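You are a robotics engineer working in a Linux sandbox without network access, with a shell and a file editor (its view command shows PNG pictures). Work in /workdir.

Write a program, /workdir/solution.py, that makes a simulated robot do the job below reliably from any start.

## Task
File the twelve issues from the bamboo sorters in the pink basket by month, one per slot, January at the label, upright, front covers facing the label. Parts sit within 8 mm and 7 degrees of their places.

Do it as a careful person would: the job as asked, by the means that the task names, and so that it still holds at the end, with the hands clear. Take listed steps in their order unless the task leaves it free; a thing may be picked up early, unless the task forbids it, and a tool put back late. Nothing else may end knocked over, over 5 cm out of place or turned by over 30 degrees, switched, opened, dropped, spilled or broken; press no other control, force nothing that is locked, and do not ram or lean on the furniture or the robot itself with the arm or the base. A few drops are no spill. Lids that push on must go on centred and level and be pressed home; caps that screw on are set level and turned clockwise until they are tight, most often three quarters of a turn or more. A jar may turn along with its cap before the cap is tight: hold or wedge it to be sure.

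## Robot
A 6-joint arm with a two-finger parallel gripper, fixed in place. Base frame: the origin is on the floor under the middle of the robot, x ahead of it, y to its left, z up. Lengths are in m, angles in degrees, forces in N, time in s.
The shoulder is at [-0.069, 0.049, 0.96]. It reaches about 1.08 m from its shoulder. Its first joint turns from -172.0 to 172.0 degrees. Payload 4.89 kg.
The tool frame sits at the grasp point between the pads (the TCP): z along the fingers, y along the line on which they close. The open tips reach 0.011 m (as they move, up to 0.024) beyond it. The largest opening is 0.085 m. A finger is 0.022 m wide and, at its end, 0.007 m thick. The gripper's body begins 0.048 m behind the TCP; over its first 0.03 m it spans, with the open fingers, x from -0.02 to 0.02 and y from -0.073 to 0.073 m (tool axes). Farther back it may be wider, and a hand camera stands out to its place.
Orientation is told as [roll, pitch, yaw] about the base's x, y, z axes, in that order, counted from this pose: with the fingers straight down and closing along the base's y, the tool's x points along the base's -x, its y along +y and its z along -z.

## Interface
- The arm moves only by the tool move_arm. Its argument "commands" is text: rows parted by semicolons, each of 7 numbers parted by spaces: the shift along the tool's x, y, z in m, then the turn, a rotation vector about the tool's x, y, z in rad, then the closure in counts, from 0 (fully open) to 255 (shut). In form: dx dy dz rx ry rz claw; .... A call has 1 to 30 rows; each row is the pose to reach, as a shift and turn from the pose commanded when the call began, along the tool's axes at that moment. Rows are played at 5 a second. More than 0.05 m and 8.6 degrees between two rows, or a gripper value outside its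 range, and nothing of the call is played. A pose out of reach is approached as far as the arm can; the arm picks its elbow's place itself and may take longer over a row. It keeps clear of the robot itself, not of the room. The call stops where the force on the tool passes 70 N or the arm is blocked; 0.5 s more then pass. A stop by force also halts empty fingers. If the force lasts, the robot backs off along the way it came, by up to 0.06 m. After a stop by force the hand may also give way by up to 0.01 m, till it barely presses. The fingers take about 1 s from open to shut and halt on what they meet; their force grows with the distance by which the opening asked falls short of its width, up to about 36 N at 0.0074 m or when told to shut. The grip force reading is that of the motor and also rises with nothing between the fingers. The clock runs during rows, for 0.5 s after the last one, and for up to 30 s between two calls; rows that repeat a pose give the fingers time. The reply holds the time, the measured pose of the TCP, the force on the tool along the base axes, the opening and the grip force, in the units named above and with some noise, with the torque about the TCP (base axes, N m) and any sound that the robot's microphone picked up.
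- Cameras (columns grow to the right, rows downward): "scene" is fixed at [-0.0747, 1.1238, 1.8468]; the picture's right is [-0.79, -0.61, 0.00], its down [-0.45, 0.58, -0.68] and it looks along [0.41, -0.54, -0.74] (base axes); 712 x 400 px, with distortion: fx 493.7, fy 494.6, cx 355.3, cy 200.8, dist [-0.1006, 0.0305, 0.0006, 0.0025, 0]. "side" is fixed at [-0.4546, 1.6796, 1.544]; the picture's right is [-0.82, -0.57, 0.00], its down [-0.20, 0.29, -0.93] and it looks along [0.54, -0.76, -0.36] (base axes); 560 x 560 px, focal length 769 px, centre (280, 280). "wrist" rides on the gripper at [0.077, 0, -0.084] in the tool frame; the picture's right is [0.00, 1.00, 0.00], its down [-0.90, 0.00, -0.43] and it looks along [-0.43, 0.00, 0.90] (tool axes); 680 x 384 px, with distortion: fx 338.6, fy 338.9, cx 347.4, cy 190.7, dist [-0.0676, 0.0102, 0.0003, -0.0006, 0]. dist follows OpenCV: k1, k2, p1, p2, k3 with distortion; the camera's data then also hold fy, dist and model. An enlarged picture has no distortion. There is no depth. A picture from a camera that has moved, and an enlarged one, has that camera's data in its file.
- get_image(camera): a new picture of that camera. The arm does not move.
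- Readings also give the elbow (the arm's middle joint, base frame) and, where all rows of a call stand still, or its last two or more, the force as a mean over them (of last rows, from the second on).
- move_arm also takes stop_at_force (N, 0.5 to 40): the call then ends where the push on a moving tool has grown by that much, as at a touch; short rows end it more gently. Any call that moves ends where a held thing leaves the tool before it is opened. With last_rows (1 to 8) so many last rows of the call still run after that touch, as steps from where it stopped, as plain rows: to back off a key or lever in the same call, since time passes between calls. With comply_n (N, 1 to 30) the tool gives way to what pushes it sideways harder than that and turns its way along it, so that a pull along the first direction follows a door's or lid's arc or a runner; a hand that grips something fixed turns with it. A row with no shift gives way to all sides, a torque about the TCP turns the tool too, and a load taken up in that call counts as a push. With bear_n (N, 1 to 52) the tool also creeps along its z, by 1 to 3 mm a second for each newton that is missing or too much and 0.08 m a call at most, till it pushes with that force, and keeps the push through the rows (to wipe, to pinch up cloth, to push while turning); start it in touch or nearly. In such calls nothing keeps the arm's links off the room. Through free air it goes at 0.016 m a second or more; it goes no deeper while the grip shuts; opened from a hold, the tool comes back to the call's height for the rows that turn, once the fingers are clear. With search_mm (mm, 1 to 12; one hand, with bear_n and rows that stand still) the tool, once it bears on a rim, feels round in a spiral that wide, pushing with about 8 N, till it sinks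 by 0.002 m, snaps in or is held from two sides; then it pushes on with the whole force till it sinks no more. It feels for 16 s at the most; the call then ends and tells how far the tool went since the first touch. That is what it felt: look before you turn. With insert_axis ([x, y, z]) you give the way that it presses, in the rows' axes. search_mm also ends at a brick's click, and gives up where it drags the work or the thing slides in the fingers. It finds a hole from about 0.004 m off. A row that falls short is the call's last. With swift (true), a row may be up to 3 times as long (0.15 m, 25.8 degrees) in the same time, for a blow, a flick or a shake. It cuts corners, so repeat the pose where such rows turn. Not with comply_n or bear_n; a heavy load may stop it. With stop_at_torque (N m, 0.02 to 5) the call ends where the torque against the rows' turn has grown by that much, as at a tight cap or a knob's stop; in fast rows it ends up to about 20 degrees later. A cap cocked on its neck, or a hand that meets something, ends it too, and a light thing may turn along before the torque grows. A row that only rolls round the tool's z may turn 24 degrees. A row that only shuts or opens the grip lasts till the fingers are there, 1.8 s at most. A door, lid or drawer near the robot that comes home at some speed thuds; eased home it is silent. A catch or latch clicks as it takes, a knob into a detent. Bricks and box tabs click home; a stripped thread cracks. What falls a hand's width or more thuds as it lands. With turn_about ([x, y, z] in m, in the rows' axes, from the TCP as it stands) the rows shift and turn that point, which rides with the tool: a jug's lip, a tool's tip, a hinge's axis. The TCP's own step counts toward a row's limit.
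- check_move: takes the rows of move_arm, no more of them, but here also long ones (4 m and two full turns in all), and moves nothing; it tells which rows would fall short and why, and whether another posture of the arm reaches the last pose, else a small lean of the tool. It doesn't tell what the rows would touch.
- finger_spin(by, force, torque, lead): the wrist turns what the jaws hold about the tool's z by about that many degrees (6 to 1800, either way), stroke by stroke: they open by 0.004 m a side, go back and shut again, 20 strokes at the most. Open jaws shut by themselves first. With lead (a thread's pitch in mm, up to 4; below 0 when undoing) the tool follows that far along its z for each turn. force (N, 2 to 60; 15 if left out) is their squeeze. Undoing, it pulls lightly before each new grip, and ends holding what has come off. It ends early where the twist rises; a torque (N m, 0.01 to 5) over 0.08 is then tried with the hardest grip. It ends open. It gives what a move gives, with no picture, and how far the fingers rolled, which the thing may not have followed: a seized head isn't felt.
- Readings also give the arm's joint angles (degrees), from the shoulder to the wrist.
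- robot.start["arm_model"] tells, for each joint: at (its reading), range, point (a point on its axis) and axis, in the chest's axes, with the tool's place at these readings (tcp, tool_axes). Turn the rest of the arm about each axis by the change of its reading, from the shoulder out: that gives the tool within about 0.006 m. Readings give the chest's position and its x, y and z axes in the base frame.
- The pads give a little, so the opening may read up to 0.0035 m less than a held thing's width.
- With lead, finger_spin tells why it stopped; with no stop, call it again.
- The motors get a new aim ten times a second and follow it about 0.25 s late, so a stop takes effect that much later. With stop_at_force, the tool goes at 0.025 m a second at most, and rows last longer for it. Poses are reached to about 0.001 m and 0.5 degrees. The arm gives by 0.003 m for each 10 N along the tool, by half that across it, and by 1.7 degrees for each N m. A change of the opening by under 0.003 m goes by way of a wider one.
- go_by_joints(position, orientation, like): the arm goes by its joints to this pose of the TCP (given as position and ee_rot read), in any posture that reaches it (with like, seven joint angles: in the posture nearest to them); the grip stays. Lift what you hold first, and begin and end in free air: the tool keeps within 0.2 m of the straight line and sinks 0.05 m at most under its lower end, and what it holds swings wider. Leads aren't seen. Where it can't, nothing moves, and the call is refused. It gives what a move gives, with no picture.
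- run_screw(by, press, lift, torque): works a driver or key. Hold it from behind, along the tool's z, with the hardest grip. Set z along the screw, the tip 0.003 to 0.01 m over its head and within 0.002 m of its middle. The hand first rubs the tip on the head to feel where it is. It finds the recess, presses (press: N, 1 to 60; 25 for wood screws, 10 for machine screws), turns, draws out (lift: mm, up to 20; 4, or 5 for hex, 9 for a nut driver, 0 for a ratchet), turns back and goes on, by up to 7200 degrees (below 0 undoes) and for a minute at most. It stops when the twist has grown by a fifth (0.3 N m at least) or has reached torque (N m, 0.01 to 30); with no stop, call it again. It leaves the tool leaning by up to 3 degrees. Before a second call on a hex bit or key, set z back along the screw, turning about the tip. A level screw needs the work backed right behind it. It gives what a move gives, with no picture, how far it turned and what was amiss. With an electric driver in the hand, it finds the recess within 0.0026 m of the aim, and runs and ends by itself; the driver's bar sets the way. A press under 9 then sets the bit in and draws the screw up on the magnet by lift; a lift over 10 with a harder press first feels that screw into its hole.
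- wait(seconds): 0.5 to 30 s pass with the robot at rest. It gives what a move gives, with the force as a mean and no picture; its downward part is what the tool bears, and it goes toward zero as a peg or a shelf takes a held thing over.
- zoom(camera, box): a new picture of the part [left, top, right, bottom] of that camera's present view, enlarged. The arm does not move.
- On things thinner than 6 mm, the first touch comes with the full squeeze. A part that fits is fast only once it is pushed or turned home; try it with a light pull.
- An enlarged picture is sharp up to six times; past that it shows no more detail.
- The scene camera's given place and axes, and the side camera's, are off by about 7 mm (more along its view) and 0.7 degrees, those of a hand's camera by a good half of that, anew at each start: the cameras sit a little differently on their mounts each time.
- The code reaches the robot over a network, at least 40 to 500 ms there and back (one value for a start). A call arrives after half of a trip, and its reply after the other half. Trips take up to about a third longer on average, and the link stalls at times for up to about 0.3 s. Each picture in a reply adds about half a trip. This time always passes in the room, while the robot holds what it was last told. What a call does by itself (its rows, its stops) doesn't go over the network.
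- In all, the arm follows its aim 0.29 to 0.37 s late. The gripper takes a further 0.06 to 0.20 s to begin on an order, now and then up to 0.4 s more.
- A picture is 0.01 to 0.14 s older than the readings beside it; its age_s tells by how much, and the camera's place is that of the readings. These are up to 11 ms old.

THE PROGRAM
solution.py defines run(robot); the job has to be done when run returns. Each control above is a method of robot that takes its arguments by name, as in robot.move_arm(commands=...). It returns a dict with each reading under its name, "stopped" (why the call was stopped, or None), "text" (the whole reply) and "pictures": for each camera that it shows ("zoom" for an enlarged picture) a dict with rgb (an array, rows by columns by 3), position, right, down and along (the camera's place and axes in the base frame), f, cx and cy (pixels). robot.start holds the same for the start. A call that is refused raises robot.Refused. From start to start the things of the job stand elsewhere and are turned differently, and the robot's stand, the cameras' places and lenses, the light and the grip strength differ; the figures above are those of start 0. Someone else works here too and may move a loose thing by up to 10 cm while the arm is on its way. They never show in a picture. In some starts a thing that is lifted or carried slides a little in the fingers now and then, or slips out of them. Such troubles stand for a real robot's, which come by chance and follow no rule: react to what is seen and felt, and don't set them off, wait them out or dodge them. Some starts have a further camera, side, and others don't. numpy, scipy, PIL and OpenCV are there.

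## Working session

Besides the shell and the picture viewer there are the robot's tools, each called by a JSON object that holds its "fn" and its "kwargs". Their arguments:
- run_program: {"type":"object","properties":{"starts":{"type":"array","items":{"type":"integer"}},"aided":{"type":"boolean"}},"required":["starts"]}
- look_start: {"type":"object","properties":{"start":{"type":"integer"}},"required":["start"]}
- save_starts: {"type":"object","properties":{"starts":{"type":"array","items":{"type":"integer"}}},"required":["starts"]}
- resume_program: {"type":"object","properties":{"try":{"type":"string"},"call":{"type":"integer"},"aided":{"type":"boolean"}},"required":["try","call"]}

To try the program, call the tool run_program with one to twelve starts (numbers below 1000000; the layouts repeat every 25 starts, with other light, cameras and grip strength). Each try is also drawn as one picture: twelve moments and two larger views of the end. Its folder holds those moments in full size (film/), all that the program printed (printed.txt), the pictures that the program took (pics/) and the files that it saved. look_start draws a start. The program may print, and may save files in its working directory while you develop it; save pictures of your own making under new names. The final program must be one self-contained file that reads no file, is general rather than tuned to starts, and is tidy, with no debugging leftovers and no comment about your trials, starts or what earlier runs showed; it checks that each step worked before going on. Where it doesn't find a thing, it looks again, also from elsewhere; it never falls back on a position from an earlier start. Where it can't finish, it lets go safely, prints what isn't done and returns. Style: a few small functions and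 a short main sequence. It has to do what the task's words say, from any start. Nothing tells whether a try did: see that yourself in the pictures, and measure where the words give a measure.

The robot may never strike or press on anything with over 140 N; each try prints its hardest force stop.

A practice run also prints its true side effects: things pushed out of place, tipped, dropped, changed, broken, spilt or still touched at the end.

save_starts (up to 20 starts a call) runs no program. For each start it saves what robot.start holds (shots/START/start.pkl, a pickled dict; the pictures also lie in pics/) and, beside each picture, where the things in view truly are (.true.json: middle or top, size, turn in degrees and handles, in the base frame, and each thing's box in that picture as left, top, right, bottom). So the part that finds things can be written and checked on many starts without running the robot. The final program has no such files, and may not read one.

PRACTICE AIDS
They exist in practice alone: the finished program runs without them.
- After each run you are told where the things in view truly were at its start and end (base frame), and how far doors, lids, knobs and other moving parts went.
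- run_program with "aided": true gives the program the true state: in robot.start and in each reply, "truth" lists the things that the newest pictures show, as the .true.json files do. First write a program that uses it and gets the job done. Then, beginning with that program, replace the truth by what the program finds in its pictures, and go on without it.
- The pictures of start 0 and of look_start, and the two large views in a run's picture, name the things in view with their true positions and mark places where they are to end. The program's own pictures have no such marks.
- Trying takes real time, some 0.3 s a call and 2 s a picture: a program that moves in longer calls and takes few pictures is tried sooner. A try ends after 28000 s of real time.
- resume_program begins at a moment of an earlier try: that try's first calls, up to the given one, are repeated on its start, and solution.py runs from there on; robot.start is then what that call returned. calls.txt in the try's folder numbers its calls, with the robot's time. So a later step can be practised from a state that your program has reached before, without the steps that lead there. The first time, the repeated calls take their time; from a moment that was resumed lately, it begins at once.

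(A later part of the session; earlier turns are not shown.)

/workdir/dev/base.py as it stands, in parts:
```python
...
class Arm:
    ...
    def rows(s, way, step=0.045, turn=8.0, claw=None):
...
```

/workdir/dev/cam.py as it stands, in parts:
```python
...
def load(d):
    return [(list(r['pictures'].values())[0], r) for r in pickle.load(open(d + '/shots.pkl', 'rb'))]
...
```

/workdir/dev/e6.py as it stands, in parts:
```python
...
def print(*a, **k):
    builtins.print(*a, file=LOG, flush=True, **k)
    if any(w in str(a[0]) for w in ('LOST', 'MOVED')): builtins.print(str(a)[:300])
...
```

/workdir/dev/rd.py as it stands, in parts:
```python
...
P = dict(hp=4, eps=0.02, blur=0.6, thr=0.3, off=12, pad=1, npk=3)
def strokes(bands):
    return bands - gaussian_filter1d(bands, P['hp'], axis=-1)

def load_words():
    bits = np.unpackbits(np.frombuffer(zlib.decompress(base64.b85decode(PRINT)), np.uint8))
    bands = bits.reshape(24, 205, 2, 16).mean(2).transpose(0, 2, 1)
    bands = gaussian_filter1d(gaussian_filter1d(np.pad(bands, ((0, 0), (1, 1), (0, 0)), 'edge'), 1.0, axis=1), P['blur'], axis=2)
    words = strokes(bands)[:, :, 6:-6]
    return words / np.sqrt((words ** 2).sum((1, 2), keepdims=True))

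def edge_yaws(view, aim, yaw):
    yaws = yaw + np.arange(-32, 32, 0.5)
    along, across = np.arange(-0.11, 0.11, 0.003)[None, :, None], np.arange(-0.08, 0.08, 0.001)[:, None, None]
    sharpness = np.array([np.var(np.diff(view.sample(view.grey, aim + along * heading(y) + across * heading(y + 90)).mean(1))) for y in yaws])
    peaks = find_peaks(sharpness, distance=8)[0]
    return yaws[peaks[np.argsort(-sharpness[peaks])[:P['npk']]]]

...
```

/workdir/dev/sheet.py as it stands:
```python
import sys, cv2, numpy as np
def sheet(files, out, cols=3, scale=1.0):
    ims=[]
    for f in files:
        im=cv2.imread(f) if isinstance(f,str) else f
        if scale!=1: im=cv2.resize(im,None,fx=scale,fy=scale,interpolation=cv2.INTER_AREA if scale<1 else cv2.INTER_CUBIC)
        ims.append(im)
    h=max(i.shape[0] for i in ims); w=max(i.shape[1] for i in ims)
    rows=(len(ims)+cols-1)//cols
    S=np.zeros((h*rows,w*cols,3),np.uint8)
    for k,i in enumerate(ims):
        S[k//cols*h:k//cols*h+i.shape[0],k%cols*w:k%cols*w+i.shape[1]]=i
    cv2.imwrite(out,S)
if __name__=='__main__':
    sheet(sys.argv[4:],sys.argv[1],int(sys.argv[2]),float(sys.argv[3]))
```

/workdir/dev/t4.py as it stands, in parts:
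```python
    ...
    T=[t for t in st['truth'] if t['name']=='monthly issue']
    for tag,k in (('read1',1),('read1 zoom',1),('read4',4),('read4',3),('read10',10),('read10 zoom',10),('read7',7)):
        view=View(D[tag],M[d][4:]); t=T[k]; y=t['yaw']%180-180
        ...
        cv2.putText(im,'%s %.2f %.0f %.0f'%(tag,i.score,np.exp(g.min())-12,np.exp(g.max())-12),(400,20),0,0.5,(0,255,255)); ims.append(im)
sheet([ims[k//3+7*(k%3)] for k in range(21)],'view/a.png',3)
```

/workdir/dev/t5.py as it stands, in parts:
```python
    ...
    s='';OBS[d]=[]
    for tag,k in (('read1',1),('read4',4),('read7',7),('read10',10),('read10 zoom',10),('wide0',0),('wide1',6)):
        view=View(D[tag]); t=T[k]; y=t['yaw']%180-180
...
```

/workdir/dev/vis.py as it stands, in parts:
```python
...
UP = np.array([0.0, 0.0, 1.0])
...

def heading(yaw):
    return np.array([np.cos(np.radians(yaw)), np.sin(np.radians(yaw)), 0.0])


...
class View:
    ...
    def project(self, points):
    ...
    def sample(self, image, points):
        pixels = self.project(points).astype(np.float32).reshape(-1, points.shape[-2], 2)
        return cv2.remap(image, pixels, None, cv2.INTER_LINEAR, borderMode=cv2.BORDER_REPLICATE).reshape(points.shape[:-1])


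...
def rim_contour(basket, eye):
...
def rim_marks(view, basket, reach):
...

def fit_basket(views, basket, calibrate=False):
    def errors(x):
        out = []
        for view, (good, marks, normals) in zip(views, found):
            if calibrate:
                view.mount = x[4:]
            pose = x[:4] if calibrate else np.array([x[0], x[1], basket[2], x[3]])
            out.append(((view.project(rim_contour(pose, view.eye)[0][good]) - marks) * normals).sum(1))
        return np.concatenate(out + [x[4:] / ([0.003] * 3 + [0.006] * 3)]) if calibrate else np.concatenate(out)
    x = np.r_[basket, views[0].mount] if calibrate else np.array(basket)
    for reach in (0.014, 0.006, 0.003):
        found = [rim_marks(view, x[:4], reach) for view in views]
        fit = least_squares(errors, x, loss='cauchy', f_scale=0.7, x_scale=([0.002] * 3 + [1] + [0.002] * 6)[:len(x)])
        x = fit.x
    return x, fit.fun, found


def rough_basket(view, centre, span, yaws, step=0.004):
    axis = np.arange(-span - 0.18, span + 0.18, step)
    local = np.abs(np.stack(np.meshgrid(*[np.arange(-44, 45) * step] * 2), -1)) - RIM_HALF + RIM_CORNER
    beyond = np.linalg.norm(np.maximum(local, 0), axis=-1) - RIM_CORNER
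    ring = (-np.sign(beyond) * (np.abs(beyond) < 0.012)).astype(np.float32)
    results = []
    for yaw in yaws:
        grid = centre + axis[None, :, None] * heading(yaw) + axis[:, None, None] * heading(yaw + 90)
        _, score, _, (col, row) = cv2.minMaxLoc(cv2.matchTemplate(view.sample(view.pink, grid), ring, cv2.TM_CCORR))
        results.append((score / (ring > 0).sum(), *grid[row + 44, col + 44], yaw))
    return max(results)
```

```bash
cd /workdir; python3 - <<'E'
s=open('dev/vis.py').read()
a=s.index('def fit_basket'); b=s.index('def rough_basket')
s=s[:a]+'''def fit_basket(views, basket, calibrate=False):
    def errors(x):
        out = [x[3:] / MOUNT_SPREAD] if calibrate else []
        for view, (good, marks, normals) in zip(views, found):
            if calibrate:
                view.mount = x[3:]
            out.append(((view.project(rim_contour([x[0], x[1], basket[2], x[2]], view.eye)[0][good]) - marks) * normals).sum(1))
        return np.concatenate(out)
    x = np.r_[basket[0], basket[1], basket[3], views[0].mount][:9 if calibrate else 3]
    for reach in (0.014, 0.006, 0.003):
        found = [rim_marks(view, [x[0], x[1], basket[2], x[2]], reach) for view in views]
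        fit = least_squares(errors, x, loss='cauchy', f_scale=0.7, x_scale=([0.002] * 2 + [1] + [0.002] * 6)[:len(x)])
        x = fit.x
    return np.r_[x[:2], basket[2], x[2:]], fit.fun, found


'''+s[b:]
s=s.replace("def heading","MOUNT_SPREAD = np.array([0.006, 0.006, 0.012, 0.012, 0.012, 0.012])\n\n\ndef heading",1)
open('dev/vis.py','w').write(s)
E
cat > dev/t6.py <<'E'
import sys,glob,time,pickle; sys.path.insert(0,'dev')
from cam import load
from vis import *
np.set_printoptions(precision=1,suppress=True,linewidth=200)
M=pickle.load(open('dev/mounts.pkl','rb')); OBS=pickle.load(open('dev/obs.pkl','rb'))
for d in sorted(glob.glob('runs/008*')):
    S=load(d); D={r.get('tag'):p for p,r in S}; st=S[0][1]
    T=[t for t in st['truth'] if t['name']=='monthly issue']
    b=[t for t in st['truth'] if t['name']=='slotted basket'][0]; B=np.array([*b['centre'][:2],0.818,b['yaw']])
    V=[View(D[k]) for k in sys.argv[1].split(',')]
    x,res,found=fit_basket(V,B+[0.004,-0.003,0,1],True); M[d]=x
    E=[]
    for tag,k,p,y in OBS[d][:4]:
        pic=D[tag]; A=np.array([pic['right'],pic['down'],pic['along']]); local=A@(p-pic['position'])
        q=(local-x[4:7])@(Rotation.from_rotvec(x[7:]).as_matrix()@A)+pic['position']
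        t=T[k]; yy=t['yaw']%180-180; e=(q-[*t['centre'][:2],1.007])*1000
        E.append([e@heading(yy+90)+(3.2 if k<6 else -3.2),e@heading(yy),e[2]])
    e=(x[:3]-B[:3])*1000
    print(d[-7:],'basket',np.array([e@heading(B[3]+90),e@heading(B[3]),x[3]-B[3]]),'issue',np.mean(E,0),'mount',x[4:]*1000,[len(f[0]) for f in found],'mad %.2f'%np.median(abs(res)),(abs(res)>1.5).sum())
pickle.dump(M,open('dev/mounts.pkl','wb'))
E
python3 dev/t6.py cal0,cal1,cal2,label; python3 dev/t6.py cal0,cal1,cal2
```

```text
start10 basket [-0.5 -1.6  0.3] issue [ 0.9 -1.  -4.3] mount [ 2.1  1.5  1.8 -1.4 -2.9  4. ] [118, 135, 155, 121] mad 0.06 30
start11 basket [-0.4 -0.1 -0.3] issue [-0.3 -0.8 -4.5] mount [ 0.9 -3.6 -4.  -0.3 -2.9  8.9] [116, 113, 113, 122] mad 0.05 19
start25 basket [-1.1  1.5 -0.1] issue [ 0.5  0.6 -4.3] mount [-0.5  2.3  5.5  7.5  5.3  1. ] [118, 156, 130, 122] mad 0.03 22
start26 basket [-1.  -0.3  0.4] issue [-0.6 -0.8 -4.6] mount [ 0.7 -3.7 -9.7  7.3 -1.2 10.5] [113, 110, 109, 122] mad 0.08 14
start27 basket [1.1 0.4 0.2] issue [ 1.7 -0.  -4.2] mount [-1.   0.5 -5.2 -3.2  2.4 -2.4] [119, 117, 127, 122] mad 0.20 26
start28 basket [0.7 0.9 0.2] issue [ 0.6  0.6 -4.5] mount [ 1.8 -0.3 -6.8 -1.6  0.9 -0.7] [117, 112, 115, 122] mad 0.05 22
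start29 basket [-0.4  0.1  0.7] issue [-0.2 -0.  -3.9] mount [ 0.8  1.3 -0.2  6.3 -2.2 11.1] [118, 120, 113, 122] mad 0.08 21
start30 basket [-1.1 -0.5 -0.3] issue [-0.1 -0.2 -4.7] mount [ 6.7 -2.4  1.  -3.7 -3.2 -6.9] [116, 120, 131, 122] mad 0.05 30
start33 basket [ 0.2  0.4 -0.4] issue [ 0.1  1.2 -4.5] mount [-0.9  1.2  6.8 13.7  2.9  1.4] [108, 115, 108, 115] mad 0.06 20
_start6 basket [-1.1 -0.2  0.5] issue [-1.4  0.6 -4.4] mount [ 0.8 -2.5  3.7  4.6 -8.6 -4. ] [118, 113, 113, 122] mad 0.06 19
_start7 basket [-0.1  1.7 -0.6] issue [-0.8  0.2 -4.5] mount [-1.3 -0.  -6.6  2.1  8.8 -2.4] [110, 100, 108, 121] mad 0.13 17
_start9 basket [ 0.7  0.3 -0.1] issue [ 2.1  0.5 -5.1] mount [-4.7 -0.1  0.5 10.4  6.2  4.9] [96, 114, 99, 112] mad 0.31 30
start10 basket [-0.5 -1.6  0.3] issue [ 1.4 -1.2 -4.1] mount [ 1.6  0.4  1.8 -3.9 -1.6  4.1] [118, 137, 155] mad 0.06 26
start11 basket [-0.3 -0.1 -0.2] issue [-0.4 -0.8 -4.3] mount [ 1.1 -3.5 -3.8  0.2 -3.4  9.7] [116, 114, 113] mad 0.08 14
start25 basket [-1.1  1.5  0. ] issue [ 0.9  0.6 -4.1] mount [-0.3  1.3  5.4  5.2  4.5  2.5] [118, 156, 130] mad 0.04 20
start26 basket [-1.  -0.3  0. ] issue [-0.6 -1.2 -4.4] mount [-0.7 -3.8 -9.5  7.2  3.   5.5] [113, 110, 109] mad 0.04 10
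start27 basket [1.2 0.4 0.1] issue [ 1.8  0.1 -4. ] mount [-1.1  0.1 -5.1 -3.8  3.  -4.4] [119, 118, 127] mad 0.07 24
start28 basket [0.8 0.9 0.1] issue [ 0.4  0.4 -4.3] mount [ 1.4 -0.1 -6.6 -1.1  2.3 -2. ] [117, 112, 115] mad 0.07 18
start29 basket [-0.4  0.   0.3] issue [-0.5 -0.1 -3.7] mount [-0.1  1.6  0.1  6.5  1.4  4.5] [118, 121, 113] mad 0.07 18
start30 basket [-1.1 -0.5 -0.5] issue [-0.  -0.2 -4.6] mount [ 6.2 -2.6  1.1 -4.  -1.5 -9.1] [116, 121, 129] mad 0.07 25
start33 basket [ 0.2  0.4 -0.6] issue [ 0.1  1.3 -4.5] mount [-0.8  1.2  6.8 13.5  3.3 -0.7] [108, 115, 108] mad 0.06 18
_start6 basket [-1.  -0.2  0.4] issue [-1.3  0.7 -4.3] mount [ 0.8 -2.6  3.7  4.1 -8.2 -5.6] [118, 112, 114] mad 0.05 16
_start7 basket [-0.2  1.7 -0.3] issue [ 0.2  0.5 -4.3] mount [-0.4 -1.8 -7.  -2.   5.9  1.8] [110, 100, 107] mad 0.08 16
_start9 basket [ 0.7  0.4 -0.3] issue [ 1.8  0.4 -4.9] mount [-5.2  0.4  0.8 11.8  8.1  1.2] [97, 114, 99] mad 0.09 27
```

```bash
cd /workdir; for r in 0.0001 0.002; do sed -i "s/0.030, 0.00[0-9]*$/0.030, $r/" dev/vis.py; grep -n "^RIM_HALF" dev/vis.py; python3 dev/t6.py cal0,cal1,cal2; done
```

```text
7:RIM_HALF, RIM_CORNER, RIM_LIP = np.array([0.1355, 0.1565]), 0.030, 0.0001
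start10 basket [-0.4 -1.5  0.3] issue [-0.1 -1.2  0.3] mount [ 1.6 -0.4  6.3 -2.2 -1.7  4.1] [118, 133, 155] mad 0.04 20
start11 basket [-0.2 -0.1 -0.2] issue [-1.9 -0.8  0. ] mount [ 1.2 -4.3  0.6  2.  -3.7 10.3] [117, 114, 112] mad 0.04 8
start25 basket [-1.   1.5  0. ] issue [-0.5  0.6  0.3] mount [-0.2  0.4  9.8  6.8  4.4  2.2] [118, 156, 129] mad 0.04 17
start26 basket [-0.9 -0.3  0. ] issue [-2.4 -1.1 -0.1] mount [-0.4 -4.  -5.  10.5  2.5  5.4] [113, 110, 109] mad 0.08 8
start27 basket [1.3 0.5 0.1] issue [0.2 0.  0.3] mount [-1.1 -0.4 -0.6 -1.6  2.9 -3.6] [119, 117, 127] mad 0.03 12
start28 basket [0.9 0.9 0.2] issue [-1.3  0.5 -0. ] mount [ 1.5 -0.5 -2.1  1.4  1.9 -1.4] [118, 112, 115] mad 0.06 12
start29 basket [-0.3  0.1  0.2] issue [-2.  -0.2  0.6] mount [-0.3  0.9  4.6  8.5  2.2  3.4] [118, 120, 115] mad 0.05 13
start30 basket [-1.  -0.5 -0.5] issue [-1.5 -0.2 -0.1] mount [ 6.3 -3.3  5.6 -1.8 -1.7 -8.7] [116, 122, 130] mad 0.05 22
start33 basket [ 0.4  0.5 -0.7] issue [-1.5  1.3 -0.1] mount [-1.   0.7 11.3 16.   4.1 -2.1] [105, 116, 107] mad 0.09 14
_start6 basket [-0.9 -0.2  0.4] issue [-2.9  0.6  0. ] mount [ 0.7 -3.3  8.1  6.2 -8.1 -5.3] [118, 112, 112] mad 0.05 12
_start7 basket [-0.   1.7 -0.2] issue [-1.4  0.5 -0.1] mount [-0.3 -2.4 -2.6  0.4  5.7  2.1] [110, 101, 107] mad 0.06 17
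_start9 basket [ 0.8  0.3 -0.1] issue [ 0.3  0.4 -0.6] mount [-4.9 -0.4  5.3 13.7  6.9  4. ] [96, 114, 98] mad 0.07 20
7:RIM_HALF, RIM_CORNER, RIM_LIP = np.array([0.1355, 0.1565]), 0.030, 0.002
start10 basket [-0.4 -1.5  0.3] issue [ 0.4 -1.2 -1.1] mount [ 1.5 -0.1  4.8 -2.8 -1.4  3.9] [118, 137, 155] mad 0.04 21
start11 basket [-0.3 -0.1 -0.2] issue [-1.4 -0.8 -1.4] mount [ 1.2 -4.  -0.8  1.6 -3.7 10.3] [116, 114, 113] mad 0.04 12
start25 basket [-1.   1.5  0.1] issue [-0.   0.6 -1.2] mount [-0.2  0.7  8.4  6.   4.3  2.8] [118, 156, 130] mad 0.04 17
start26 basket [-0.9 -0.3  0. ] issue [-1.8 -1.1 -1.5] mount [-0.4 -3.9 -6.4  9.5  2.5  5.3] [113, 110, 109] mad 0.06 8
start27 basket [1.3 0.5 0.1] issue [ 0.7  0.  -1. ] mount [-1.2 -0.3 -2.  -2.4  3.3 -4.1] [119, 117, 127] mad 0.03 13
start28 basket [0.9 0.9 0.1] issue [-0.7  0.4 -1.4] mount [ 1.2 -0.5 -3.6  0.3  2.6 -2.2] [118, 112, 115] mad 0.06 15
start29 basket [-0.3  0.1  0.3] issue [-1.2 -0.2 -0.8] mount [-0.3  0.6  3.   7.   2.   4.8] [118, 120, 113] mad 0.08 14
start30 basket [-1.  -0.5 -0.5] issue [-1.1 -0.3 -1.6] mount [ 6.2 -3.   4.2 -2.4 -1.5 -9. ] [116, 122, 129] mad 0.06 25
start33 basket [ 0.3  0.5 -0.6] issue [-0.7  1.3 -1.5] mount [-1.1  0.4  9.7 14.4  4.2 -1.9] [105, 115, 106] mad 0.11 12
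_start6 basket [-1.  -0.2  0.5] issue [-2.4  0.7 -1.4] mount [ 0.8 -3.1  6.7  5.5 -8.4 -4.9] [118, 112, 113] mad 0.05 13
_start7 basket [-0.1  1.7 -0.3] issue [-0.8  0.4 -1.5] mount [-0.5 -2.3 -4.1 -0.5  6.1  1.7] [110, 101, 107] mad 0.06 18
_start9 basket [ 0.8  0.3 -0.2] issue [ 0.7  0.4 -2. ] mount [-5.  -0.1  3.9 13.2  7.4  2.6] [96, 114, 99] mad 0.08 24
```

```bash
cd /workdir; sed -i "s/0.030, 0.00[0-9]*$/0.030, 0.0001/" dev/vis.py; python3 dev/t6.py cal0,cal1,cal2 >/dev/null
cat > dev/t7.py <<'E'
import sys,glob,time,pickle; sys.path.insert(0,'dev')
from cam import load
import rd
from rd import *
np.set_printoptions(precision=2,suppress=True,linewidth=200)
M=pickle.load(open('dev/mounts.pkl','rb'))
months=[7,2,11,4,9,5,10,1,6,12,3,8]
sides=np.arange(-110,111)*0.001; rows=(np.arange(18)+0.5)*0.001
# cache raw bands (g+b) around the true places
C=[]
for d in sorted(glob.glob('runs/008*')):
    S=load(d); D={r.get('tag'):p for p,r in S}; st=S[0][1]
    T=[t for t in st['truth'] if t['name']=='monthly issue']
    for tag,ks in (('read1',(1,2)),('read4',(3,4)),('read7',(7,8)),('read10',(9,10)),('read10 zoom',(9,10)),('read1 zoom',(1,2)),('wide0',range(6)),('wide1',range(6,12))):
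        view=View(D[tag],M[d][4:]); rgb=D[tag]['rgb'].astype(np.float32)
        for k in ks:
            t=T[k]; y=t['yaw']%180-180
            top=np.array([*t['centre'][:2],1.007])+heading(y+90)*(0.0032 if k>5 else -0.0032)
            y=min(edge_yaws(view,top,y),key=lambda a:abs(a-y))
            Pt=top+(np.arange(-6,7)[:,None,None,None]*0.001-0.0025)*heading(y+90)-rows[:,None,None]*UP+sides[:,None]*heading(y)
            C.append((tag[:4]+tag[-4:]*('zoom' in tag),months[k]-1+12*(t['yaw']>45),np.stack([view.sample(rgb[...,c],Pt) for c in range(3)],-1)))
pickle.dump(C,open('dev/bands.pkl','wb'))
E
python3 dev/t7.py
cat > dev/t8.py <<'E'
import sys,pickle; sys.path.insert(0,'dev')
from rd import *
from numpy.lib.stride_tricks import sliding_window_view as sw
C=pickle.load(open('dev/bands.pkl','rb'))
def ev(f,hp,eps,blur):
    P.update(hp=hp,blur=blur); W=load_words().astype(np.float32); R={}
    for tag,w,b in C:
        g=sw(strokes(f(b)),193,axis=2)[:,:,8:21].transpose(0,2,1,3).reshape(-1,18*193)
        s=((g@W.reshape(24,-1).T)/np.sqrt((g*g).sum(1)+eps**2*g.shape[1])[:,None]).max(0)
        R.setdefault((tag,w>11),[]).append((s[w],s[w]-np.delete(s,w).max(),np.delete(s,w).max()))
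    return ' | '.join('%s%s %.2f/%.2f m%.2f w%.2f'%(k[0][0]+k[0][4:5],'b' if k[1] else 'f',np.min(v,0)[0],np.median(v,0)[0],np.min(v,0)[1],np.max(v,0)[2]) for k,v in sorted(R.items()))
F=dict(log12=lambda b:np.log(b[...,1]+b[...,2]+12),log40=lambda b:np.log(b[...,1]+b[...,2]+40),sqrt=lambda b:np.sqrt(b[...,1]+b[...,2])/5,g=lambda b:np.log(2*b[...,1]+60))
for n,hp,eps,blur in [('log12',4,.02,.6),('log40',4,.01,.6),('sqrt',4,.01,.6),('g',4,.01,.6),('log40',2.5,.01,.6),('log40',7,.01,.6),('log40',4,.01,.3),('log40',4,.01,.9)]:
    print(n,hp,eps,blur,ev(F[n],hp,eps,blur))
E
python3 dev/t8.py
```

```text
log12 4 0.02 0.6 rf 0.70/0.76 m0.15 w0.60 | rb 0.74/0.84 m0.19 w0.65 | rzf 0.68/0.74 m0.15 w0.58 | rzb 0.81/0.85 m0.15 w0.66 | wf 0.61/0.77 m0.11 w0.64 | wb 0.49/0.76 m0.12 w0.62
log40 4 0.01 0.6 rf 0.73/0.80 m0.14 w0.64 | rb 0.76/0.86 m0.19 w0.66 | rzf 0.70/0.76 m0.15 w0.60 | rzb 0.82/0.86 m0.17 w0.67 | wf 0.64/0.80 m0.11 w0.68 | wb 0.56/0.80 m0.13 w0.65
sqrt 4 0.01 0.6 rf 0.74/0.80 m0.14 w0.63 | rb 0.77/0.86 m0.19 w0.66 | rzf 0.70/0.76 m0.15 w0.60 | rzb 0.82/0.86 m0.17 w0.67 | wf 0.66/0.81 m0.11 w0.67 | wb 0.56/0.80 m0.13 w0.65
g 4 0.01 0.6 rf 0.74/0.80 m0.14 w0.65 | rb 0.76/0.86 m0.19 w0.66 | rzf 0.70/0.76 m0.15 w0.61 | rzb 0.82/0.87 m0.17 w0.67 | wf 0.65/0.81 m0.11 w0.68 | wb 0.57/0.81 m0.13 w0.66
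log40 2.5 0.01 0.6 rf 0.71/0.78 m0.14 w0.62 | rb 0.74/0.85 m0.18 w0.67 | rzf 0.67/0.74 m0.15 w0.58 | rzb 0.82/0.86 m0.14 w0.68 | wf 0.61/0.78 m0.10 w0.64 | wb 0.52/0.80 m0.11 w0.67
log40 7 0.01 0.6 rf 0.75/0.81 m0.16 w0.65 | rb 0.78/0.86 m0.19 w0.65 | rzf 0.71/0.77 m0.13 w0.62 | rzb 0.81/0.86 m0.18 w0.66 | wf 0.67/0.82 m0.09 w0.69 | wb 0.56/0.79 m0.13 w0.64
log40 4 0.01 0.3 rf 0.70/0.78 m0.14 w0.63 | rb 0.72/0.83 m0.17 w0.64 | rzf 0.69/0.76 m0.15 w0.61 | rzb 0.79/0.84 m0.15 w0.65 | wf 0.58/0.75 m0.10 w0.63 | wb 0.48/0.76 m0.11 w0.63
log40 4 0.01 0.9 rf 0.71/0.77 m0.13 w0.63 | rb 0.79/0.87 m0.21 w0.65 | rzf 0.66/0.71 m0.12 w0.57 | rzb 0.82/0.85 m0.18 w0.66 | wf 0.69/0.82 m0.10 w0.70 | wb 0.64/0.84 m0.15 w0.66
```

```bash
cd /workdir; df -h . | tail -1; grep -h "in hand" runs/008*/log.txt | sed 's/[][]/ /g' | awk '{print $3,$4,$5}' | python3 -c "
import sys,numpy as np
a=np.array([[float(x) for x in l.split()] for l in sys.stdin]); a=a[(abs(a[:,1])<10)]; print(len(a),np.percentile(a,[0,5,50,95,100],axis=0).round(1))"
cat > dev/t9.py <<'E'
import sys,glob,time,pickle; sys.path.insert(0,'dev')
from cam import load
from rd import *
from sheet import sheet
M=pickle.load(open('dev/mounts.pkl','rb')); ims=[]
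for d in sorted(glob.glob('runs/008*')):
    S=load(d); D={r.get('tag'):p for p,r in S}; x=M[d]; st=S[0][1]
    T=[t for t in st['truth'] if t['name']=='monthly issue']
    view=View(D['label'],x[4:]); u,v=heading(x[3]+90),heading(x[3])
    xs=np.arange(-0.12,0.12,0.0005); zs=np.arange(0,0.09,0.0005)
    G=x[:3]-0.14*u+xs[:,None]*v-zs[:,None,None]*UP
    im=np.stack([view.sample(D['label']['rgb'][...,c].astype(np.float32),G) for c in (2,1,0)],-1); pk=view.sample(view.pink,G)
    ims.append(np.hstack([np.clip(im*2,0,255),255*pk[...,None].repeat(3,2)]).astype(np.uint8))
    r=(zs>0.035)&(zs<0.06)
    print(d[-7:],'%.2f %.2f'%(pk[r][:,abs(xs)<0.035].mean(),pk[r][:,(abs(xs)>0.065)&(abs(xs)<0.09)].mean()),'radius %.3f %.3f dec %.3f'%(*[np.hypot(T[k]['centre'][0]-0.06,T[k]['centre'][1]) for k in (5,11)],np.linalg.norm((x[:3]+0.1155*u)[:2]-[0.06,0])))
print(S[1][1].keys())
sheet(ims,'view/a.png',2,0.8)
E
python3 dev/t9.py
```

```text
/dev/vda        252G  2.9G   79G   4% /
121 [[-2.300e+00 -1.100e+00  1.306e+02]
 [-1.500e+00 -8.000e-01  1.326e+02]
 [-1.000e-01 -1.000e-01  1.337e+02]
 [ 1.200e+00  5.000e-01  1.379e+02]
 [ 2.600e+00  8.000e-01  1.400e+02]]
start10 0.00 0.99 radius 0.832 0.801 dec 0.869
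start11 0.01 0.98 radius 0.861 0.778 dec 0.839
start25 0.00 0.97 radius 0.837 0.783 dec 0.845
start26 0.02 0.95 radius 0.862 0.854 dec 0.877
start27 0.01 0.99 radius 0.812 0.807 dec 0.820
start28 0.01 0.96 radius 0.794 0.812 dec 0.841
start29 0.00 0.98 radius 0.841 0.873 dec 0.917
start30 0.00 0.99 radius 0.813 0.735 dec 0.783
start33 0.01 0.98 radius 0.873 0.852 dec 0.902
_start6 0.03 0.97 radius 0.866 0.837 dec 0.856
_start7 0.03 0.97 radius 0.780 0.735 dec 0.779
_start9 0.00 0.97 radius 0.840 0.875 dec 0.859
dict_keys(['stopped', 'text', 'taken', 'truth', 'pictures', 'tag', 'pose'])
```

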